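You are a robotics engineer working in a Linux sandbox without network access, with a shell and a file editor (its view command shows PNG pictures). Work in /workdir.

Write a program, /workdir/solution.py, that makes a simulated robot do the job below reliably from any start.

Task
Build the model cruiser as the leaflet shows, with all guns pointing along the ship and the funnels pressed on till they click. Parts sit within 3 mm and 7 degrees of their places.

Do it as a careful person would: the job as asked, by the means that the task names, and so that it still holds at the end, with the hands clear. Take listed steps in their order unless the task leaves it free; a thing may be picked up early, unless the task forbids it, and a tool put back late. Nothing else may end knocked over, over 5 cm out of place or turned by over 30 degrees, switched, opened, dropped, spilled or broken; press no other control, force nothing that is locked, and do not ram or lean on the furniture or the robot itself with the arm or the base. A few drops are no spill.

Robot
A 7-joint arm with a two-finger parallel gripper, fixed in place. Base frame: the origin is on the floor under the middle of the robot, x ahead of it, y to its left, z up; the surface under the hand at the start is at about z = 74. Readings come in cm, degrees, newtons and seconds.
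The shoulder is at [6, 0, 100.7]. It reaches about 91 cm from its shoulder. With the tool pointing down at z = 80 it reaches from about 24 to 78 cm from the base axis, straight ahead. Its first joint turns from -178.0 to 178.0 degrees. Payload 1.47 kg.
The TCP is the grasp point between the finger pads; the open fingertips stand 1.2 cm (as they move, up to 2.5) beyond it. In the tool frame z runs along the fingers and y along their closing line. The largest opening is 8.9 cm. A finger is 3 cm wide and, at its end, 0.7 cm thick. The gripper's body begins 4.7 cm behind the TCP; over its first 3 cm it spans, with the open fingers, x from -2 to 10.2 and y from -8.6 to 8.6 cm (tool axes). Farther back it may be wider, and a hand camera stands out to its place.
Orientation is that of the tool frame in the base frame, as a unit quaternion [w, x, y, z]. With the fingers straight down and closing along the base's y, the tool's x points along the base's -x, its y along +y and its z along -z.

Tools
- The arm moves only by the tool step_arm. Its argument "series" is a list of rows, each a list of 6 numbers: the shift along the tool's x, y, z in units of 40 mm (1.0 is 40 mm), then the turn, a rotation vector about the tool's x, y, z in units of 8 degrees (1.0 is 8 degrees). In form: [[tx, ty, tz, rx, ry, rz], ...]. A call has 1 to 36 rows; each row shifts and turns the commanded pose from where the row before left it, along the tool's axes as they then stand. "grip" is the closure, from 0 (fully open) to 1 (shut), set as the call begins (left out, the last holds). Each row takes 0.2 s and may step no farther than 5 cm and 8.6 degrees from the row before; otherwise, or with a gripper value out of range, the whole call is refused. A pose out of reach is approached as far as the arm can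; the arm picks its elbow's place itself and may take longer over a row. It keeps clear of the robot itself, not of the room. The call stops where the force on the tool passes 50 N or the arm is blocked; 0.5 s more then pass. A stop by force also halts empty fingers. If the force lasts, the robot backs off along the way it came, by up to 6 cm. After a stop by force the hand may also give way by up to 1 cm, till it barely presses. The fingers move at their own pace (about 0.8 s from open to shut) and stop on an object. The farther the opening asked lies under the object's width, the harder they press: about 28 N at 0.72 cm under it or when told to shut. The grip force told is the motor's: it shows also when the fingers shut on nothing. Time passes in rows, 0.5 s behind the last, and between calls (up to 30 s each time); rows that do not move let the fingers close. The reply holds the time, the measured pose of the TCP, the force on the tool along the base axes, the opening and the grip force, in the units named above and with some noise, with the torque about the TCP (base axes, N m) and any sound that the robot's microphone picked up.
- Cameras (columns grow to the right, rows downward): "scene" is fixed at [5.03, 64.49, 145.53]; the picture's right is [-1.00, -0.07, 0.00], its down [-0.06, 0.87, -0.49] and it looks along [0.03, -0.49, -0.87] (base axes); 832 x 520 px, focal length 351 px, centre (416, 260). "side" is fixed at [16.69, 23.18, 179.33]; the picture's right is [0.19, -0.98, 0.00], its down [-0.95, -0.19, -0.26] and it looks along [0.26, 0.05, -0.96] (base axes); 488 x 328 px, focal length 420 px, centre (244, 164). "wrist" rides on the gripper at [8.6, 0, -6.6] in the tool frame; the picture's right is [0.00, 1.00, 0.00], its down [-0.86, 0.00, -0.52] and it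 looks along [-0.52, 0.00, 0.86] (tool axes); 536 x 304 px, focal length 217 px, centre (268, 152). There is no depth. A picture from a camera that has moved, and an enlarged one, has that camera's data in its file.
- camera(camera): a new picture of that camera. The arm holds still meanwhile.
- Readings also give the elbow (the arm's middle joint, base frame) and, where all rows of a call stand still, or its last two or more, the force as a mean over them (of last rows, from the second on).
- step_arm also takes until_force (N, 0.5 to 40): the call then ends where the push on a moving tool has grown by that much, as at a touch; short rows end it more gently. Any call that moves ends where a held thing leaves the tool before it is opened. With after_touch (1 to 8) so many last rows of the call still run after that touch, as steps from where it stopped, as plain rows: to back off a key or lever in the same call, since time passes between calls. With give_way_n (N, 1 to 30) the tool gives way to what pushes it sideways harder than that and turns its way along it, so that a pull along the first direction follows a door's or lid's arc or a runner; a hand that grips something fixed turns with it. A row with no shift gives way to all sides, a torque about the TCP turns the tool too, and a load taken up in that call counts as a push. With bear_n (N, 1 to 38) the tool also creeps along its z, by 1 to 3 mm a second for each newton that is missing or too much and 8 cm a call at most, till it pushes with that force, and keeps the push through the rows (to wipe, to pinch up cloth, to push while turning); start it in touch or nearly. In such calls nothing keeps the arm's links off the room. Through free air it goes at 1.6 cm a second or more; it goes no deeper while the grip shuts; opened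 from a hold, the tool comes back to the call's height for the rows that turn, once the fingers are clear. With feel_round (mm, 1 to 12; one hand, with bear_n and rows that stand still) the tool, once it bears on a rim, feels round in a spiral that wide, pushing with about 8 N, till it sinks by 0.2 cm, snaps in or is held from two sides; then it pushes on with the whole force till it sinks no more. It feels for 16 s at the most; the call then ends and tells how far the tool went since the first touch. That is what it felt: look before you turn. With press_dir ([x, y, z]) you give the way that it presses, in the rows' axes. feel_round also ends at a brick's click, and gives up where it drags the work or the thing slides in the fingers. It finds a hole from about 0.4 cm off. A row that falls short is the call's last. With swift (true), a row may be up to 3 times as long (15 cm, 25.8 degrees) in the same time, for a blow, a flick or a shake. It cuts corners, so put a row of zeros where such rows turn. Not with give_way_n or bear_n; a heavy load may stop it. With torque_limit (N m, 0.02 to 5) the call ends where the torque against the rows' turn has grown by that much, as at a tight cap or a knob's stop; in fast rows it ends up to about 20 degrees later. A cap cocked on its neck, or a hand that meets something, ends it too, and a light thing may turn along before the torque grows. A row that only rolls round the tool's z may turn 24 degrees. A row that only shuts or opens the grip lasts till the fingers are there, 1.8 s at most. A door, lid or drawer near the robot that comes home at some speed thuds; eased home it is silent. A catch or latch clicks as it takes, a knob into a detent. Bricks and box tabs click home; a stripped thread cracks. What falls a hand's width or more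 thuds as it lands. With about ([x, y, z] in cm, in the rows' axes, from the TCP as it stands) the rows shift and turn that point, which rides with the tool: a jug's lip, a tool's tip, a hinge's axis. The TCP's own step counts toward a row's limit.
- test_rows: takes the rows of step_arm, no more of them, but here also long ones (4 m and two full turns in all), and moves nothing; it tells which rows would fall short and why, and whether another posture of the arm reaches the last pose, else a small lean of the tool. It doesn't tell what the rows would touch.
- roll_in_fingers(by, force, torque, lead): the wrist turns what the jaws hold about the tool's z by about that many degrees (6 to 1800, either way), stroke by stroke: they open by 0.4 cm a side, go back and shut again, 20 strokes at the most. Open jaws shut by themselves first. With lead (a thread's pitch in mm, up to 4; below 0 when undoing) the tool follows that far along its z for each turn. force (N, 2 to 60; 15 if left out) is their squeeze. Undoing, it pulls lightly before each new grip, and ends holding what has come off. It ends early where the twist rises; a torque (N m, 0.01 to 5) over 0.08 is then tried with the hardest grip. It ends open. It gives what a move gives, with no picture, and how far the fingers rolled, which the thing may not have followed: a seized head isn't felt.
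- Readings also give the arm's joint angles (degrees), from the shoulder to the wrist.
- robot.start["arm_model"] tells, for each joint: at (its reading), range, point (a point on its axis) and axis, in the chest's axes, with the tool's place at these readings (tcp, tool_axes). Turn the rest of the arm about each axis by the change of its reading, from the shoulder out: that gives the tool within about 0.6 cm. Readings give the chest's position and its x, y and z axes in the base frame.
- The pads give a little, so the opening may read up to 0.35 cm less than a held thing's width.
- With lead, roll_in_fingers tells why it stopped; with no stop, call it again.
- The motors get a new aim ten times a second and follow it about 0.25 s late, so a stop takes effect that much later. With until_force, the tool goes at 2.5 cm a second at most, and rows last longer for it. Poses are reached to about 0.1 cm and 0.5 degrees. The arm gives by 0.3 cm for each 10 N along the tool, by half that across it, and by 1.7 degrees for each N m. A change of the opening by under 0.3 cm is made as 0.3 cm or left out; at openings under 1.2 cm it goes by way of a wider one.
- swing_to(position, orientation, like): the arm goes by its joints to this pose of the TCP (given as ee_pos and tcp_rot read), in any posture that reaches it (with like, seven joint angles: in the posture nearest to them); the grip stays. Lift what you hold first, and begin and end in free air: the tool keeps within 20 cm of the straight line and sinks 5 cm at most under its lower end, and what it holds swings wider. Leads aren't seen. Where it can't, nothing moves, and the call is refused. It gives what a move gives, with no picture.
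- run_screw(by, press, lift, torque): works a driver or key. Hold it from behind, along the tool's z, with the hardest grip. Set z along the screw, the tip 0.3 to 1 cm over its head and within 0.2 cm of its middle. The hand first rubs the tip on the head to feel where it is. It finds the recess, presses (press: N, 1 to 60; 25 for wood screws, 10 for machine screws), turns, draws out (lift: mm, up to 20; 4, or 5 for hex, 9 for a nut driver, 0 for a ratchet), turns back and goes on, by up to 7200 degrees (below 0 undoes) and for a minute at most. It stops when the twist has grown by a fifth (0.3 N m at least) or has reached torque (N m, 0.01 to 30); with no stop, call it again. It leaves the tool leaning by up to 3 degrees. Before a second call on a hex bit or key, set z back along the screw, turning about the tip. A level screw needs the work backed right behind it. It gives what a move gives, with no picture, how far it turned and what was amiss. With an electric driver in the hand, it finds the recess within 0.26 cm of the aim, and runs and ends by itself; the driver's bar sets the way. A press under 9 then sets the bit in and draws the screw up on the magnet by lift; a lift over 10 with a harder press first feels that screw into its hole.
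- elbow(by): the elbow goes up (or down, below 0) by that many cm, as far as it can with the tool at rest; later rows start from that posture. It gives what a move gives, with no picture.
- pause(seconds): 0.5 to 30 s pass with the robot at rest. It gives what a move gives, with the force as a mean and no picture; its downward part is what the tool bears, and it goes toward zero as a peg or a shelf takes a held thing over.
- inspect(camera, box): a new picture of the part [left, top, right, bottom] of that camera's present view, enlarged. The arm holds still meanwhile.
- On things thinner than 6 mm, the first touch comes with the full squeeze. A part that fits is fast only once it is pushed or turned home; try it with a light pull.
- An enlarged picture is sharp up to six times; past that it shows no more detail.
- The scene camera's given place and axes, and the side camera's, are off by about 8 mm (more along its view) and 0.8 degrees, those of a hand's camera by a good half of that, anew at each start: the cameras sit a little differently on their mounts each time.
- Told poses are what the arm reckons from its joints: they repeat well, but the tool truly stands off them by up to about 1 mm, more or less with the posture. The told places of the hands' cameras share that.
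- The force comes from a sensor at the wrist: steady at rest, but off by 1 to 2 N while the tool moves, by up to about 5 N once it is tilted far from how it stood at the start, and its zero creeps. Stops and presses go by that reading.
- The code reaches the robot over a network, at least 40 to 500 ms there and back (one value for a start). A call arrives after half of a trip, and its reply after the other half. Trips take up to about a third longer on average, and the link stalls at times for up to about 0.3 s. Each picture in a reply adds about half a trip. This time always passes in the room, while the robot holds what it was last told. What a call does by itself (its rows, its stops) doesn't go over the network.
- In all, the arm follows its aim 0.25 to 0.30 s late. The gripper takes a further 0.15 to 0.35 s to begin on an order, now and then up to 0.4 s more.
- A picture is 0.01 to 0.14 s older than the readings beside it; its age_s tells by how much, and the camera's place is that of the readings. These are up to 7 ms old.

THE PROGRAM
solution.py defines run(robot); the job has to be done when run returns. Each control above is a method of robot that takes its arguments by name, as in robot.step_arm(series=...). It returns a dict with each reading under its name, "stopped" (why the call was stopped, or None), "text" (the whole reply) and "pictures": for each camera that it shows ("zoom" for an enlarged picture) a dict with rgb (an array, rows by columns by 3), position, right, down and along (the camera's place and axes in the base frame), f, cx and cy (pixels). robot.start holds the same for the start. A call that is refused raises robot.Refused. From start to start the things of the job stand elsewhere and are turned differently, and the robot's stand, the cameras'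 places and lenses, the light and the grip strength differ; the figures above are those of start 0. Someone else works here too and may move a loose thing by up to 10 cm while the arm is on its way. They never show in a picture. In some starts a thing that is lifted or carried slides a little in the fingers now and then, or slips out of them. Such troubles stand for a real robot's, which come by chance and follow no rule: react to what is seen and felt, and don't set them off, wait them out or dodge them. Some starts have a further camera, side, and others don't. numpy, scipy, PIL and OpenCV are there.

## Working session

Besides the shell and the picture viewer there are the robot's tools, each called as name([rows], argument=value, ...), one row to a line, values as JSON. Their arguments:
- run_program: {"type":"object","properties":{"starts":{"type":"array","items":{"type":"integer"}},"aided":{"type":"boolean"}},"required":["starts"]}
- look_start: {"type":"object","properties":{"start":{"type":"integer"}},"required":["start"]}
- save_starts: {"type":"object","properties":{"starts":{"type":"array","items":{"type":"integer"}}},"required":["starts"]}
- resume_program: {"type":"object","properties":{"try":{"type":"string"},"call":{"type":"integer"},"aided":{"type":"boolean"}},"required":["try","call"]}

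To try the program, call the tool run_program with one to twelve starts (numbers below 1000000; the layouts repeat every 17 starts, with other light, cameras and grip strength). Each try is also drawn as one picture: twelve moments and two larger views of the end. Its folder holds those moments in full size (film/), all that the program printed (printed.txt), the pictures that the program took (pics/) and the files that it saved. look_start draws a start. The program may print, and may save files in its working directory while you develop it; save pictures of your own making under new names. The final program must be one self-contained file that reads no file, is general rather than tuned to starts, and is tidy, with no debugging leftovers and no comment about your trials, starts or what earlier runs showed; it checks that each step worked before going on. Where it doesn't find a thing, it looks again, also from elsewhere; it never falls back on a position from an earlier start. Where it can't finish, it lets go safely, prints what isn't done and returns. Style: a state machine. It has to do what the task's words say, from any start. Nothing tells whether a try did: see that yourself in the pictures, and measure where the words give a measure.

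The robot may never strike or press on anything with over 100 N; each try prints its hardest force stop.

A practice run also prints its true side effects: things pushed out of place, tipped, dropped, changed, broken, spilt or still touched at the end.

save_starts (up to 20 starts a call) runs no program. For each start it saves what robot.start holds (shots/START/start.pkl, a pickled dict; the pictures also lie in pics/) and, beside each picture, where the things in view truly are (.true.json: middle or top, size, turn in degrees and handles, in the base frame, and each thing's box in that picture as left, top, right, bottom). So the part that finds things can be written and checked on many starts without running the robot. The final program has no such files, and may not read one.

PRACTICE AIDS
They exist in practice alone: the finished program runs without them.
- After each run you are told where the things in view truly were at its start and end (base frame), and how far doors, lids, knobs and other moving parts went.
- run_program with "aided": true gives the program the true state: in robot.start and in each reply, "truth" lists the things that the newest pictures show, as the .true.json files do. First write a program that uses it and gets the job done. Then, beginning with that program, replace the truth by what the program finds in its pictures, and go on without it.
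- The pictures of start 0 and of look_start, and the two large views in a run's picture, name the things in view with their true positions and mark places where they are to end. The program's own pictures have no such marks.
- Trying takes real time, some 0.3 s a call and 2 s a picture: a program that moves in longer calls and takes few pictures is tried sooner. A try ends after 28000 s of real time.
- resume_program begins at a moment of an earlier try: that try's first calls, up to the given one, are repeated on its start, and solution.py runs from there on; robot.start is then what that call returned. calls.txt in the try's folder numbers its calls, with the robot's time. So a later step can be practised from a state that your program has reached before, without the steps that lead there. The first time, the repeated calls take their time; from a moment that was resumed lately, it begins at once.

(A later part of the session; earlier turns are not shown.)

```bash
cd /workdir; ls; ls dev; wc -l dev/*.py solution.py
```

```text
__pycache__
dev
pics
runs
shots
solution.py
start0
v
arm.py
b
bench.py
build.sh
cal0.pkl
debug.py
dv.py
e1.py
e2.py
e3.py
e4.py
e5.py
ed.py
geom.py
head.py
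job.py
kin.py
ks
lg
measure_parts.py
models.py
mont.py
off.py
offsurvey.py
plan.py
remeasure.py
replay.py
rs
st
survey.py
tl
vis.py
xlib.py
   117 dev/arm.py
   188 dev/bench.py
    66 dev/debug.py
     9 dev/dv.py
    43 dev/e1.py
    20 dev/e2.py
    16 dev/e3.py
    32 dev/e4.py
     9 dev/e5.py
     5 dev/ed.py
   223 dev/geom.py
    11 dev/head.py
   746 dev/job.py
    97 dev/kin.py
    49 dev/measure_parts.py
   185 dev/models.py
    11 dev/mont.py
    36 dev/off.py
    18 dev/offsurvey.py
   236 dev/plan.py
    19 dev/remeasure.py
    16 dev/replay.py
   230 dev/survey.py
   228 dev/vis.py
    47 dev/xlib.py
  2327 solution.py
  4984 total
```

View /workdir/v/m.png

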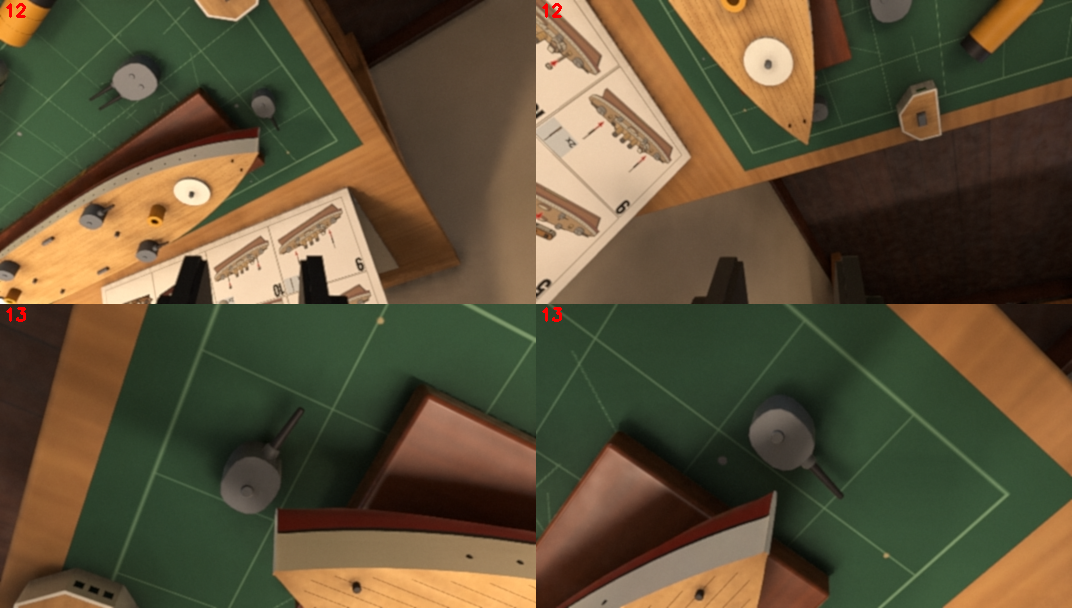

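```bash
cd /workdir; cat dev/head.py dev/geom.py dev/models.py
```

```text
import collections
import enum
import functools
import itertools
import math

import cv2
import numpy as np
from scipy import fft, ndimage, optimize, spatial
from scipy.spatial.transform import Rotation

# ---------------------------------------------------------------- geometry

DEG = math.pi / 180
UP = np.array([0.0, 0.0, 1.0])


def unit(v):
    v = np.asarray(v, float)
    return v / (np.linalg.norm(v, axis=-1, keepdims=True) + 1e-12)


def turn(axis, degrees):
    return Rotation.from_rotvec(unit(axis) * degrees * DEG).as_matrix()


def pose(position=(0, 0, 0), rotation=None):
    T = np.eye(4)
    T[:3, 3] = position
    if rotation is not None:
        T[:3, :3] = rotation
    return T


def flat(x, y, z, yaw=0.0):
    return pose((x, y, z), turn(UP, yaw))


def inv(T):
    return pose(-T[:3, :3].T @ T[:3, 3], T[:3, :3].T)


def apply(T, points):
    return np.asarray(points, float) @ T[:3, :3].T + T[:3, 3]


def shifted(T, by):
    return pose(T[:3, 3] + by, T[:3, :3])


def nudge(six):
    """The pose for a shift (cm) and a rotation vector (degrees)."""
    return pose(six[:3], Rotation.from_rotvec(np.asarray(six[3:]) * DEG).as_matrix())


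def moved(T, pivot, six):
    """A pose turned about a point and then shifted, both in the outer frame's axes."""
    return shifted(nudge(six) @ shifted(T, -pivot), pivot)


def six_of(T):
    return np.r_[T[:3, 3], Rotation.from_matrix(T[:3, :3]).as_rotvec() / DEG]


def heading(v):
    return math.atan2(v[1], v[0]) / DEG


def angle(a, b):
    return math.acos(float(np.clip(unit(a) @ unit(b), -1, 1))) / DEG


def wrap(degrees):
    return (degrees + 180.0) % 360.0 - 180.0


def circle(r, n=24):
    a = np.arange(n) * 2 * math.pi / n
    return np.c_[r * np.cos(a), r * np.sin(a)]


def rectangle(a, b):
    return np.array([(a, -b), (a, b), (-a, b), (-a, -b)], float)


def mirrored(half):
    """A closed outline from its half with y >= 0, given from +x to -x."""
    return np.array(list(half) + [(x, -y) for x, y in half[::-1] if y > 0], float)


# A painted piece of surface: points on it, and for each its outward normal times the area that it stands for.
Patch = collections.namedtuple('Patch', 'paint points faces')
# A figure on a face: its edges, and its inside as a patch.
Mark = collections.namedtuple('Mark', 'edges patch')


def level_patch(paint, ring, facing, place, shares=(0.55, 0.8)):
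    middle = ring.mean(0)
    points = np.concatenate([middle + share * (ring - middle) for share in shares])
    area = np.linalg.norm(np.cross(ring, np.roll(ring, -1, axis=0)).sum(0)) / 2
    return Patch(paint, apply(place, points), np.tile(place[:3, 2] * facing * area / len(points), (len(points), 1)))


class Solid:
    """A convex body made of outlines stacked along z, with its edges and face planes; its top may differ in paint."""

    def __init__(self, layers, place=None, paint=None, seen=True, top=None):
        rings = np.array([np.c_[xy, np.full(len(xy), z)] for xy, z in layers])
        after = np.roll(rings, -1, axis=1)
        side = unit(np.cross(after[1:] - rings[:-1], rings[1:] - after[:-1]))
        cap = np.broadcast_to(UP, (1,) + side.shape[1:])
        level = np.concatenate([-cap, side, cap])
        edges = [np.stack([rings, after, level[:-1], level[1:]], 2),
                 np.stack([rings[:-1], rings[1:], side, np.roll(side, 1, axis=1)], 2)]
        edges = np.concatenate([e.reshape(-1, 4, 3) for e in edges])
        normals = np.concatenate([side.reshape(-1, 3), [-UP, UP]])
        place = np.eye(4) if place is None else place
        self.edges = edges @ place[:3, :3].T
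        self.edges[:, :2] += place[:3, 3]
        self.corners = apply(place, rings.reshape(-1, 3))
        self.normals = normals @ place[:3, :3].T
        self.offsets = (self.corners @ self.normals.T).max(0)
        self.low, self.high = self.corners.min(0), self.corners.max(0)
        self.seen = seen
        walls = np.concatenate([((1 - up) * (share * rings + (1 - share) * after)[:-1]
                                 + up * (share * rings + (1 - share) * after)[1:]).reshape(-1, 3)
                                for share, up in ((0.2, 0.3), (0.5, 0.7), (0.8, 0.3))])
        faces = np.tile(np.cross(after[1:] - rings[:-1], rings[1:] - after[:-1]).reshape(-1, 3) / 6, (3, 1))
        self.patches = [Patch(paint, apply(place, walls), faces @ place[:3, :3].T),
                        level_patch(paint, rings[0], -1, place), level_patch(top or paint, rings[-1], 1, place)]

    def gap(self, points):
        """A lower bound of the distance to each point, below 0 inside."""
        return (points @ self.normals.T - self.offsets).max(1)

    def hides(self, eye, points):
        ray = eye - points
        near, far = (self.low - 0.01 - points) / (ray + 1e-9), (self.high + 0.01 - points) / (ray + 1e-9)
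        maybe = np.minimum(near, far).max(1).clip(0) < np.maximum(near, far).min(1).clip(None, 1)
        if maybe.any():
            rate = ray[maybe] @ self.normals.T + 1e-9
            t = (self.offsets - 0.012 - points[maybe] @ self.normals.T) / rate
            maybe[maybe] = np.where(rate < 0, t, 0).max(1).clip(0) < np.where(rate > 0, t, 1).min(1).clip(None, 1)
        return maybe


def prism(outline, low, high, place=None, paint=None, seen=True, top=None):
    return Solid([(outline, low), (outline, high)], place, paint, seen, top)


def lathe(profile, place=None, paint=None, n=24, seen=True):
    return Solid([(circle(r, n), z) for r, z in profile], place, paint, seen)


def box(low, high):
    (x0, y0, z0), (x1, y1, z1) = np.minimum(low, high), np.maximum(low, high)
    return prism(np.array([(x1, y0), (x1, y1), (x0, y1), (x0, y0)]), z0, z1, seen=False)


def mark(outline, z, place=np.eye(4), facing=1, paint=None):
    ring = np.c_[outline, np.full(len(outline), z)]
    normal = np.broadcast_to(facing * UP, ring.shape)
    edges = np.stack([ring, np.roll(ring, -1, axis=0), normal, normal], 1) @ place[:3, :3].T
    edges[:, :2] += place[:3, 3]
    return Mark(edges, level_patch(paint, ring, facing, place, (0.3,)))


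class Shape:
    """Solids and marks, with points along the edges that a camera can see."""

    def __init__(self, solids, marks=(), spacing=0.12):
        self.solids = solids
        self.corners = np.concatenate([s.corners for s in solids])
        self.low, self.high = self.corners.min(0), self.corners.max(0)
        self.middle = (self.low + self.high) / 2
        self.radius = np.linalg.norm(self.corners - self.middle, axis=1).max()
        edges = np.concatenate([s.edges for s in solids if s.seen] + [m.edges for m in marks] + [np.zeros((0, 4, 3))])
        self.patches = [p for p in [p for s in solids for p in s.patches] + [m.patch for m in marks] if p.paint]
        run = edges[:, 1] - edges[:, 0]
        counts = np.ceil(np.linalg.norm(run, axis=1) / spacing).astype(int)
        index = np.repeat(np.arange(len(edges)), counts)
        share = (np.arange(len(index)) - (np.cumsum(counts) - counts)[index] + 0.5) / counts[index]
        self.points = edges[index, 0] + run[index] * share[:, None]
        self.tangents = unit(run[index])
        self.lengths = np.linalg.norm(run[index], axis=1) / counts[index]
        self.faces = edges[index, 2:]
        bend = (self.faces[:, 0] * self.faces[:, 1]).sum(1)
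        self.sharp = (bend < 0.6) | (bend > 0.999999)
        self.outward = unit(self.faces.sum(1)) * (bend <= 0.999999)[:, None]

    def cloud(self):
        """Points along all edges, for keeping clear of the shape."""
        edges = np.concatenate([s.edges for s in self.solids])
        counts = 2 + (np.linalg.norm(edges[:, 1] - edges[:, 0], axis=1) / 0.3).astype(int)
        points = np.concatenate([np.linspace(e[0], e[1], n) for e, n in zip(edges, counts)])
        return points[np.unique((points / 0.25).round(), axis=0, return_index=True)[1]]

    def hides(self, eye, points):
        hidden = np.zeros(len(points), bool)
        if (np.linalg.norm(np.cross(unit(points - eye), self.middle - eye), axis=1) < self.radius).any():
            for solid in self.solids:
                hidden |= solid.hides(eye, points)
        return hidden

    def visible(self, eye):
        """Indices of the edge points in sight from eye (in the shape's frame)."""
        front = np.einsum('nkj,nj->nk', self.faces, eye - self.points) > 0
        index = np.flatnonzero((front[:, 0] ^ front[:, 1]) | (front.all(1) & self.sharp))
        return index[~self.hides(eye, self.points[index])] if len(self.solids) > 1 else index

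    def gap(self, points, within=2.0):
        """The least distance to the points, as far as it is under within."""
        least = within
        points = points[((points > self.low - within) & (points < self.high + within)).all(1)]
        for solid in self.solids if len(points) else ():
            near = points[((points > solid.low - least) & (points < solid.high + least)).all(1)] \
                if least > 0 else points[((points > solid.low) & (points < solid.high)).all(1)]
            if len(near):
                least = min(least, solid.gap(near).min())
        return least


def lowest(shape, place):
    return apply(place, shape.corners)[:, 2].min()


def gap_between(a, place_a, b, place_b, within):
    """The distance between two placed shapes, as far as it is under within."""
    T = inv(place_a) @ place_b
    least = a.gap(apply(T, b.cloud), within)
    return b.gap(apply(inv(T), a.cloud), least) if least > 0 else least


# ---------------------------------------------------------------- the kit
# A part's frame has its origin in the middle of its foot, z up and x toward the stern.

TABLE = 74.0
DECK = 7.0  # above the table

# Where the pads may close: the closing line's heading, its middle (x, y), the width there,
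# the range of z that they may touch, and how much worse it is than the plainest grip.
# A rough grip is given in a frame of its own, and touches the part skew cm to either side of its line.
Grip = collections.namedtuple('Grip', 'heading middle width span cost skew frame', defaults=(0.0, np.eye(4)))

# The paints as logarithms against white: least and most lightness, red over green, blue over green.
# They hold for a top; a wall looks darker and warmer by WALL_SHADE. Of black, only the lightness counts.
PAINTS = {'white': (-0.7, 0.3, 0.03, -0.05), 'cream': (-0.8, 0.2, 0.11, -0.13), 'grey': (-1.3, -0.25, 0.07, 0.02),
          'wood': (-1.25, -0.2, 0.28, -0.37), 'yellow': (-1.35, -0.1, 0.36, -0.84), 'red': (-1.8, -0.5, 0.62, -0.38),
          'black': (-4.0, -1.2, 0.0, 0.0)}
WALL_SHADE = np.array([-0.9, -0.5, 0.07, -0.1])


class Kind:
    """A sort of thing.

    folds: in how many turns about z it looks the same; lead: the height of what it goes onto;
    sides: the headings of the sides on which it can lie.
    """

    def __init__(self, name, shape, grips=(), folds=1, lead=0.0, sides=(0,)):
        self.name, self.shape, self.grips, self.folds, self.lead, self.sides = name, shape, grips, folds, lead, sides


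def oval(a, b):
    points = circle(1.0, 16).round(9)
    return np.sign(points) * np.abs(points) ** 0.8 * (a, b)


def stud(a, b, low, high, chamfer, place=None):
    return Solid([(rectangle(a, b), 0), (rectangle(a, b), low), (rectangle(a - chamfer, b - chamfer), high)],
                 place, 'grey')


def peg(x, y, z=0.0):
    return lathe([(0.24, 0), (0.24, 0.4), (0.125, 0.6)], pose((x, y, z)), 'grey', 12)


def hole(outline):
    return mark(outline, 0, facing=-1, paint='black')


def all_round(width, span):
    return [Grip(a, (0, 0), width, span, 0.0) for a in range(0, 180, 15)]


def turret(name, a, b, height, guns, gun_height, mantlet, muzzle, slants):
    body, mouth = oval(a, b), gun_height + muzzle * math.sin(2 * DEG)
    solids = [prism(body, 0, height, paint='grey')]
    for y in guns:
        gun = pose((0, y, gun_height), turn((0, 1, 0), -88))
        solids += [lathe([(0.3, a - 0.1), (0.24, mantlet)], gun, n=12),
                   lathe([(0.18, mantlet), (0.125, muzzle)], gun, n=12),
                   lathe([(0.21, 0), (0.21, 0.16)], pose((0.2, y, height)), 'grey', 12)]
    grips = [Grip(90, (0, 0), 2 * b, (0, height), 0.0),
             Grip(0, ((a - muzzle) / 2, 0), a + muzzle, (mouth - 0.22, mouth + 0.22), 6.0, 0.2)]
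    for slant, cost in slants:
        width = np.ptp(body @ (math.sin(slant * DEG), math.cos(slant * DEG)))
        grips += [Grip(90 + side * slant, (0, 0), width, (0, height), cost) for side in (-1, 1)]
    return Kind(name, Shape(solids, [hole(circle(0.28, 12))]), grips, 1, 0.6, (0, 90, 270))


def lifeboat():
    quarter = [(2.66, 0), (2.13, 0.4), (1.46, 0.625), (0.71, 0.758)]
    rim = mirrored(quarter + [(0, 0.795)] + [(-x, y) for x, y in quarter[::-1]])
    solids = [prism(rim * (0.98, 0.985), 0, 1.08, paint='red'),
              Solid([(rim * (0.99, 1), 1.08), (rim, 1.19), (rim * (0.76, 0.06), 1.5)], paint='cream')]
    grips = [Grip(90, (0, 0), 1.6, (0, 1.2), 0.0), Grip(0, (0, 0), 5.3, (0, 1.2), 3.0)]
    return Kind('lifeboat', Shape(solids, [hole(rectangle(0.95, 0.25))]), grips, 2, 0.4, (90,))


def deckhouse():
    def outline(inset):
        end = [(11.17 - inset, 0.55 - 0.3 * inset), (10.79 - 0.7 * inset, 1.25 - 0.65 * inset),
               (10.19 - 0.45 * inset, 1.94 - inset)]
        return mirrored(end + [(-x, y) for x, y in end[::-1]])

    solids = [prism(outline(0), 0, 2.19, paint='white', top='wood'), stud(0.7, 0.8, 0.35, 0.5, 0.1, pose((-8.6, 0, 2.19))),
              prism(rectangle(0.76, 0.9), 0, 0.56, pose((9.65, 0, 2.19)))]
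    solids += [lathe([(0.69, 0), (0.69, 0.44), (0.58, 0.6)], pose((x, 0, 2.19)), 'grey') for x in FUNNEL_SEATS]
    grips = [Grip(90, (x, 0), 3.88, (0, 2.19), abs(x)) for x in (0, -4.7, 4.7)]
    grips += [Grip(90, (0, 0), 3.88, (1.4, 2.19), 1.0)]  # above the boats
    grips += [Grip(0, (x + 2.25, 0), 5.88, (2.25, 2.7), 7.0) for x in FUNNEL_SEATS[:2]]  # across two funnel stubs
    marks = [mark(outline(0.138), 2.19)] + [hole(circle(0.28, 12) + (x, 0)) for x in (-7, 8.5)]
    return Kind('deckhouse', Shape(solids, marks, 0.2), grips, 1, 0.6, (90, 270))


def bridge():
    def outline(inset):
        return mirrored([(1.6 - inset, 2.6 - inset), (-0.4 + 0.42 * inset, 2.6 - inset),
                         (-1.9 + inset, 1.0 - 0.42 * inset)])

    solids = [prism(outline(0), 0, 1.59, paint='white', top='wood'), stud(0.4, 0.7, 0.35, 0.5, 0.1, pose((0, 0, 1.59)))]
    grips = [Grip(0, (-0.15, 0), 3.5, (0, 1.59), 0.0), Grip(90, (0.4, 0), 5.2, (0, 1.59), 0.3)]
    marks = [mark(outline(0.138), 1.59), mark(rectangle(0.73, 0.83), 0, facing=-1)]
    return Kind('bridge', Shape(solids, marks), grips, 1, 0.5, (0, 90, 137, 180, 223, 270))


def wheelhouse():
    solids = [prism(rectangle(1.0, 1.3), 0, 1.6, paint='red'),
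              prism(rectangle(1.08, 1.38), 1.6, 1.7, paint='white')]
    grips = [Grip(0, (0, 0), 2.14, (0, 1.7), 0.0), Grip(90, (0, 0), 2.74, (0, 1.7), 0.2)]
    return Kind('wheelhouse', Shape(solids, [hole(rectangle(0.43, 0.73))]), grips, 2, 0.5, (0, 90))


def funnel():
    solids = [lathe([(1.2, 0), (1.2, 4.4)], paint='yellow', n=32),
              lathe([(1.24, 4.4), (1.24, 5.4)], paint='black', n=32)]
    marks = [mark(circle(0.73), 0, facing=-1), mark(circle(1.04), 5.4)]
    return Kind('funnel', Shape(solids, marks), all_round(2.4, (1.8, 4.0)), 24, 0.6)


def mast():
    solids = [lathe([(0.24, 0), (0.345, 0.2), (0.345, 8.2)], paint='yellow', n=16),
              lathe([(0.19, 8.2), (0.19, 11.6), (0.07, 12.2)], paint='black', n=16)]
    return Kind('mast', Shape(solids), all_round(0.69, (5.8, 8.2)), 24, 1.6)


def lookout_tub():
    solids = [lathe([(0.77, 0), (1.1, 0.22), (1.1, 1.23)], paint='white')]
    marks = [mark(circle(0.235, 12), 1.0, paint='black'), hole(circle(0.235, 12))]
    return Kind('lookout tub', Shape(solids, marks), all_round(2.15, (0.22, 1.23)), 24, 4.0)


def hull():
    half = [(25.1, 0), (24.9, 0.55), (24.5, 1.02), (24, 1.43), (23, 2.02), (22, 2.47), (21, 2.82), (20, 3.13),
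            (18, 3.58), (16, 3.91), (14, 4.15), (12, 4.33), (8, 4.53), (4, 4.61), (0, 4.62), (-4, 4.6),
            (-8, 4.47), (-10, 4.33), (-12, 4.14), (-14, 3.85), (-16, 3.47), (-18, 2.98), (-20, 2.36),
            (-21, 1.99), (-22, 1.58), (-23, 1.13), (-24, 0.62), (-25.1, 0)]
    solids = [prism(mirrored(half), -DECK, 0, paint='wood', seen=False), box((-20.5, -5.2, -DECK), (21, 5.2, 1 - DECK)),
              peg(-7, 0), peg(8.5, 0)]
    marks = [mark(mirrored(half), 0)]
    for side in (-1, 1):
        solids += [peg(-8, 3.3 * side), peg(8, 3.3 * side), peg(17.6 * side, 0, 0.4),
                   stud(0.9, 0.21, 0.28, 0.4, 0.1, pose((0, 3.4 * side, 0))),
                   lathe([(1.6, 0), (1.6, 0.4)], pose((17.6 * side, 0, 0)), 'white', 32),
                   lathe([(0.7, 0), (0.7, 1.6)], pose((13.1 * side, 0, 0)), 'yellow')]
        marks.append(mark(circle(0.365), 1.6, pose((13.1 * side, 0, 0))))
    return Kind('hull', Shape(solids, marks, 0.25))


def holder():
    solids = [prism(rectangle(2.1, 4.35), 0, 0.3), prism(rectangle(1.8, 4.0), 0.3, 2.5, paint='wood')]
    return Kind('mast holder', Shape(solids, spacing=0.2), folds=2)


FUNNEL_SEATS = (-3.5, 1.0, 5.5)
FUNNEL_LYING = 1.125  # the height of its axis
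MAST_HOLES = (pose((0, -2.4, 0.4)), pose((0, 2.4, 0.4)))
SMALL_TURRET = turret('small turret', 1.1, 0.95, 1.45, [0], 0.85, 1.5, 3.2, [(28, 1.5)])
TWIN_TURRET = turret('twin turret', 1.9, 1.5, 1.67, [-0.55, 0.55], 0.96, 2.3, 5.19, [(26, 2.5)])
LIFEBOAT, DECKHOUSE, BRIDGE, WHEELHOUSE = lifeboat(), deckhouse(), bridge(), wheelhouse()
FUNNEL, MAST, TUB, HULL, HOLDER = funnel(), mast(), lookout_tub(), hull(), holder()
KINDS = (DECKHOUSE, HOLDER, SMALL_TURRET, LIFEBOAT, TWIN_TURRET, BRIDGE, WHEELHOUSE, FUNNEL, MAST, TUB)

# The leaflet's steps: each seat is a kind of part, the seat or hull that it stands on, and where.
Seat = collections.namedtuple('Seat', 'name kind base offset')
SEATS = [
    Seat('fore small turret, port', SMALL_TURRET, 'hull', flat(-8, -3.3, 0)),
    Seat('fore small turret, starboard', SMALL_TURRET, 'hull', flat(-8, 3.3, 0)),
    Seat('aft small turret, port', SMALL_TURRET, 'hull', flat(8, -3.3, 0, 180)),
    Seat('aft small turret, starboard', SMALL_TURRET, 'hull', flat(8, 3.3, 0, 180)),
    Seat('port lifeboat', LIFEBOAT, 'hull', flat(0, -3.4, 0)),
    Seat('starboard lifeboat', LIFEBOAT, 'hull', flat(0, 3.4, 0)),
    Seat('fore twin turret', TWIN_TURRET, 'hull', flat(-17.6, 0, 0.4)),
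    Seat('aft twin turret', TWIN_TURRET, 'hull', flat(17.6, 0, 0.4, 180)),
    Seat('deckhouse', DECKHOUSE, 'hull', flat(0, 0, 0)),
    Seat('bridge', BRIDGE, 'deckhouse', flat(-8.6, 0, 2.19)),
    Seat('wheelhouse', WHEELHOUSE, 'bridge', flat(0, 0, 1.59)),
    Seat('fore funnel', FUNNEL, 'deckhouse', flat(FUNNEL_SEATS[0], 0, 2.19)),
    Seat('middle funnel', FUNNEL, 'deckhouse', flat(FUNNEL_SEATS[1], 0, 2.19)),
    Seat('aft funnel', FUNNEL, 'deckhouse', flat(FUNNEL_SEATS[2], 0, 2.19)),
    Seat('fore mast', MAST, 'hull', flat(-13.1, 0, 0)),
    Seat('aft mast', MAST, 'hull', flat(13.1, 0, 0)),
    Seat('fore lookout tub', TUB, 'fore mast', flat(0, 0, 8.2)),
    Seat('aft lookout tub', TUB, 'aft mast', flat(0, 0, 8.2)),
]
```

```bash
cd /workdir; cat dev/plan.py
```

```text
# ---------------------------------------------------------------- choosing a grasp

# How a thing gets to a goal: the grip's width, the opening to come with, and the thing's pose in the hand.
Plan = collections.namedtuple('Plan', 'cost thing width opening pick in_hand goal rough')

BACK = 5.0  # the hand comes and goes this far along its fingers
HOVER = 1.6  # above what a part goes onto
LET_GO = 0.8  # how much wider than the part the fingers open
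SPARES = (1.7, 0.9)  # how much wider they come to it
STEEPEST = 63.0
PAD_SPOTS = np.stack(np.meshgrid(np.arange(-2.4, 2.5, 0.2), np.arange(-0.5, 3.0, 0.05)), -1).reshape(-1, 2)


def lift_of(kind):
    return max(3.5, kind.lead + 0.8)


def backed(tool, by=BACK):
    return tool @ pose((0, 0, -by))


def comings_and_goings(tools, rise):
    """Tool poses as they are, then raised, then backed off."""
    return np.array([tools, pose(rise * UP) @ tools, backed(tools)])


def eased(bench, tools, pivots, rise, most):
    """For each tool pose, its cost and a small sideways roll about its pivot that helps the arm to reach it."""
    def costs_of(poses):
        arm = Posture(comings_and_goings(poses, rise))
        lean = arm.lean[:len(poses)]
        costs = arm.strain.reshape(3, -1).max(0) + (lean / 32) ** 2 + lean / 60
        return np.where(lean < STEEPEST, costs, np.inf), arm.stretch.reshape(3, -1).max(0)

    rolls = np.tile(np.eye(4), (len(tools), 1, 1))
    costs, stretch = costs_of(tools)
    far = np.flatnonzero((stretch > FULL_STRETCH - 0.5) & (stretch < FULL_STRETCH + 0.5 * most))
    for share in (-1, -0.5, 0.5, 1) if len(far) else ():
        roll = np.tile(np.eye(4), (len(far), 1, 1))
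        roll[:, :3, :3] = Rotation.from_rotvec(unit(np.cross(UP, tools[far, :3, 1])) * share * most * DEG).as_matrix()
        roll[:, :3, 3] = pivots[far] - np.einsum('nij,nj->ni', roll[:, :3, :3], pivots[far])
        trial = costs_of(roll @ tools[far])[0] + 1 + 3 * abs(share)
        better = trial < costs[far]
        costs[far[better]], rolls[far[better]] = trial[better], roll[better]
    able = np.isfinite(costs)
    if able.any():
        costs[able] += np.where(bench.arm_clear((rolls @ tools)[able]), 0, np.inf)
    return costs, rolls


def pad_placings(grip, grasp, floors):
    """(cost, grasp) for a few ways to lay the pads on a part; floors are planes, in its frame, to keep above."""
    tip, length, rotation = fingertip(grip.width), grip.span[1] - grip.span[0], grasp[:3, :3]
    middles, upright = np.c_[PAD_SPOTS[:, 0], 0 * PAD_SPOTS[:, 0], tip - PAD_SPOTS[:, 1]], grip.frame[:3, 2] @ rotation
    line = middles[:, None] + np.linspace(-0.48, 0.48, 25)[:, None] * length * upright
    across, along = grip.skew * np.abs(upright[::-2])
    touching = ((np.abs(line[..., 0]) < PAD_HALF - 0.12 - across)
                & (line[..., 2] < tip - 0.06 - along) & (line[..., 2] > tip - 3.4))
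    contact = touching.mean(1) * length
    off_middle = np.abs((line[..., 0] * touching).sum(1)) / touching.sum(1).clip(1)
    costs = np.where(contact < 0.35, np.inf, 5 * (1 - contact / min(0.85 * length, 2.0)).clip(0) ** 2)
    costs += 0.4 * off_middle ** 2 + 0.15 * PAD_SPOTS[:, 1]
    corners = np.array([(x, y * (grip.width / 2 + 1.3), tip) for x in (-PAD_HALF, PAD_HALF) for y in (-1, 1)])
    for plane in np.array(floors) @ grasp:
        height = plane[3] + (corners @ plane[:3]).min() - middles @ plane[:3]
        costs += np.where(height < 0.02, np.inf, 25 * (0.34 - height).clip(0) ** 2 + 6 * (height < 0.1))
    bands = np.digitize(PAD_SPOTS[:, 0], (-1.1, -0.7, -0.3, 0.3, 0.7, 1.1))
    best = sorted((np.argmin(np.where(bands == band, costs, np.inf)) for band in range(7)), key=costs.__getitem__)
    return [(costs[k], grasp @ pose(-middles[k])) for k in best if np.isfinite(costs[k])]


def tightness(bench, part, tool, width, opening, rise):
    """The cost of the room round a hand that comes to a part or leaves it, and that holds it up by rise."""
    whole, load = bench.plus(part), (part.shape, inv(tool) @ part.place)
    if (not np.isfinite(Posture(comings_and_goings(tool, rise)).strain).all()
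            or any(whole.clearance(backed(tool, by), opening, None, 0.08) < 0.08 for by in (0, 1.5, 3, BACK))
            or any(bench.clearance(shifted(tool, up * UP), width, None, 0.08) < 0.08 for up in (0, rise / 2))
            or bench.clearance(shifted(tool, rise * UP), width, load, 0.2) < 0.2):
        return np.inf
    return 3 * (1 - bench.clearance(shifted(tool, 0.5 * UP), opening, None, 0.75) / 0.75) ** 2


def rough_grips(thing):
    """Grips from all sides on a thing as it lies; it may turn as the fingers close."""
    grips = []
    for way in range(0, 180, 8):
        x, y, z = apply(flat(0, 0, 0, -way) @ as_it_lies(thing), thing.shape.cloud).T
        ends = x < x.min() + 0.1, x > x.max() - 0.1
        sides, width = [y[end].mean() for end in ends], np.ptp(x)
        middle = turn(UP, way)[:2, :2] @ (x.min() + width / 2, np.mean(sides))
        if width < WIDEST - 0.9:
            grips.append(Grip(way, middle, width, (0, min(z[end].max() for end in ends)), 6 * np.ptp(sides) / width,
                              min(np.ptp(sides) / 2, 0.7), inv(as_it_lies(thing))))
    return grips


def plan_move(bench, thing, goals, most=np.inf, rough=False):
    """The cheapest plan, if one costs less than most, that takes a thing to one of the goals (cost, pose)."""
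    kind, bench, grasps = thing.kind, bench.without(thing), []
    for grip, flip in itertools.product(rough_grips(thing) if rough else kind.grips, (-90, 90)):
        level = grip.frame @ flat(*grip.middle, np.mean(grip.span), grip.heading + flip) @ np.diag([-1.0, 1, -1, 1])
        if abs((thing.place @ level)[2, 1]) < 0.45:
            pitched = [level @ nudge((0, 0, 0, 0, pitch, 0)) for pitch in np.arange(-180, 180, 2.5 if rough else 7.5)]
            grasps += [(grip, grasp) for grasp in pitched if (thing.place @ grasp)[2, 2] < -math.cos(STEEPEST * DEG)]
    if not grasps or not goals:
        return None
    tools = np.array([backed(grasp, 2.0) for _, grasp in grasps])
    anchors = apply(thing.place, [grasp[:3, 3] for _, grasp in grasps])
    pick_costs, pick_rolls = eased(bench, thing.place @ tools, anchors, lift_of(kind), 10.0)
    shunned = [way for other, way in bench.shunned if other is kind]
    pick_costs += [grip.cost + 1.5 * sum(np.abs(grasp[:3, :3] - way).max() < 0.3 for way in shunned) for grip, grasp in grasps]
    pairs = np.array(list(itertools.product(np.flatnonzero(np.isfinite(pick_costs)), range(len(goals))))).reshape(-1, 2)
    if not len(pairs):
        return None
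    places = np.array([place for _, place in goals])[pairs[:, 1]]
    costs, rolls = eased(bench, places @ tools[pairs[:, 0]], places[:, :3, 3], kind.lead + HOVER, 5.0)
    costs += [pick_costs[g] + goals[k][0] for g, k in pairs]

    known, best = {}, None

    def room(place, tool, width, opening, rise):
        key = (np.round(tool, 2) + 0.0).tobytes(), opening
        if key not in known:
            known[key] = tightness(bench, Thing(kind, place), tool, width, opening, rise)
        return known[key]

    @functools.lru_cache(None)
    def placings(g, *floors):
        under = (pick_rolls[g] @ thing.place)[2] - (0, 0, 0, lowest(kind.shape, thing.place))
        return pad_placings(*grasps[g], (under,) + floors)

    @functools.lru_cache(None)
    def gets_at(g):
        width, start = grasps[g][0].width, pick_rolls[g] @ thing.place
        return any(room(thing.place, start @ laid, width, min(width + SPARES[-1], WIDEST), lift_of(kind)) < np.inf
                   for _, laid in placings(g))

    for n in np.argsort(costs):
        if costs[n] >= most or len(known) > 6000:
            break
        g, goal = pairs[n, 0], rolls[n] @ places[n]
        grip, start = grasps[g][0], pick_rolls[g] @ thing.place
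        level = places[n, 2, 3] if places[n, 2, 3] > TABLE + DECK - 0.5 and kind is not TUB else TABLE
        for cost, laid in placings(g, tuple((goal[2] - (0, 0, 0, level)).round(3))) if gets_at(g) else ():
            cost += costs[n]
            if cost < most:
                cost += room(goal, goal @ laid, grip.width, grip.width + LET_GO, kind.lead + HOVER)
            for spare in SPARES if cost < most else ():
                opening = min(grip.width + spare, WIDEST)
                total = cost + 0.4 * (SPARES[0] - spare) + room(thing.place, start @ laid, grip.width, opening, lift_of(kind))
                if total < most and gap_between(hand(grip.width + 0.35), laid, kind.shape, np.eye(4), 0.05) >= 0.05:
                    most, best = total - 0.05, Plan(total, thing, grip.width, opening, start @ laid, inv(laid), goal, rough)
    return best


def plan_release(bench, kind, in_hand, width, goals):
    """The best of the goals (cost, pose) for a part that is in the hand already, or None."""
    places = np.array([place for _, place in goals]).reshape(-1, 4, 4)
    costs, rolls = eased(bench, places @ inv(in_hand), places[:, :3, 3], kind.lead + HOVER, 5.0)
    costs += [cost for cost, _ in goals]
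    best, most = None, np.inf
    for n in np.argsort(costs)[:200]:
        if costs[n] < most:
            there = Thing(kind, rolls[n] @ places[n])
            cost = costs[n] + tightness(bench, there, there.place @ inv(in_hand), width, width + LET_GO, kind.lead + HOVER)
            if cost < most:
                best, most = there.place, cost - 0.05
    return best


def in_all_turns(kind, goals):
    """Goals (cost, pose) for a kind of part, each in all the turns in which the part looks the same."""
    return [(cost, place @ flat(0, 0, 0, 360 * k / kind.folds)) for cost, place in goals for k in range(kind.folds)]


def free_frames(bench, thing, spots):
    """For a few handy places on the mat, the (cost, level frame) of each turn in which the thing has room there."""
    def distances(clouds):
        return spatial.cKDTree(np.concatenate(clouds)[:, :2]).query(points)[0]

    outline, yaws = apply(rests(thing.kind)[0], thing.shape.cloud)[:, :2], np.arange(0, 360, 30)
    outline = outline[np.unique((outline / 1.2).round(), axis=0, return_index=True)[1]]
    points = spots[:, None, None, :2] + np.array([outline @ turn(UP, yaw)[:2, :2].T for yaw in yaws])
    clouds = {t: apply(t.place, t.shape.cloud) for t in bench.without(thing).things if t.kind.name != 'obstacle'}
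    gaps = distances(list(clouds.values())).min(2)
    to_tall = distances([cloud for t, cloud in clouds.items() if t.kind in (HULL, HOLDER, MAST)]).min(2)
    costs = np.where((gaps > 1.5) & (distances([spots]).max(2) < 4), np.maximum(4.5 - gaps, 10 - to_tall).clip(0), np.inf)
    reach = np.linalg.norm((spots - SHOULDER)[:, :2], axis=1)
    merits = np.abs(reach - 50) / 8 + np.linalg.norm(spots - thing.middle, axis=1) / 50
    merits += (costs.min(1) + np.median(costs.clip(0, 12), axis=1)) / 2
    chosen = []
    for k in np.argsort(merits)[:np.isfinite(merits).sum()]:
        if len(chosen) < 5 and all(np.linalg.norm(spots[k] - spots[other]) > 5 for other in chosen):
            chosen.append(k)
    return [sorted(((cost / 2, flat(*spots[k], yaw)) for cost, yaw in zip(costs[k], yaws) if cost < np.inf),
                   key=lambda stop: stop[0]) for k in chosen]


def stops_for(thing, frames):
    """(cost, pose) of the ways to set a thing down in these frames that leave it no farther from upright."""
    return [(cost + 2 * (1 - rest[2, 2]), frame @ rest) for rest in rests(thing.kind)
            if rest[2, 2] > thing.place[2, 2] - 0.4 and np.abs(rest[2, :3]).max() > 0.99
            for cost, frame in frames[:1 if thing.kind.folds > 2 and abs(rest[2, 2]) > 0.99 else None]]


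def can_grip(bench, thing):
    return plan_move(bench, thing, [(0.0, thing.place)])


def plan_detour(bench, thing, spots, goals, most):
    """The first of the fewest moves on the mat after which one, for less than most, takes a thing to a goal."""
    best, kind, scene = None, thing.kind, bench.without(thing)
    falls = (0,) if as_supplied(thing) else (0, 0.5, 1.0)  # leaning fingers may have to let go of a low part early
    for frames in free_frames(bench, thing, spots) if can_grip(bench, thing) else ():
        stops, ahead = stops_for(thing, frames), goals
        for limit in (most,) if as_supplied(thing) else (most, np.inf, np.inf):
            plans = [plan_move(scene, Thing(kind, place), ahead, limit) for _, place in stops]
            ahead = in_all_turns(kind, [(cost + plan.cost + 8 * fall, shifted(place, fall * UP))
                                        for (cost, place), plan in zip(stops, plans) if plan for fall in falls])
            stops = [stop for stop, plan in zip(stops, plans) if not plan]
            best = plan_move(bench, thing, ahead, best.cost if best else np.inf) or best
            if best:
                break
        if best and (best.cost < 18 or not as_supplied(thing)):
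            break
    return best


def plan_aside(bench, thing, spots):
    """A plan that takes a thing to a free place on the mat, with a rough grip if no proper one reaches it."""
    places = free_frames(bench, thing, spots)
    plans = (plan_move(bench, thing, in_all_turns(thing.kind, stops_for(thing, frames))[::step], rough=rough)
             for rough, step, some in ((False, 1, places), (True, 1 + thing.kind.folds // 12, places[:2])) for frames in some)
    return next(filter(None, plans), None)
```

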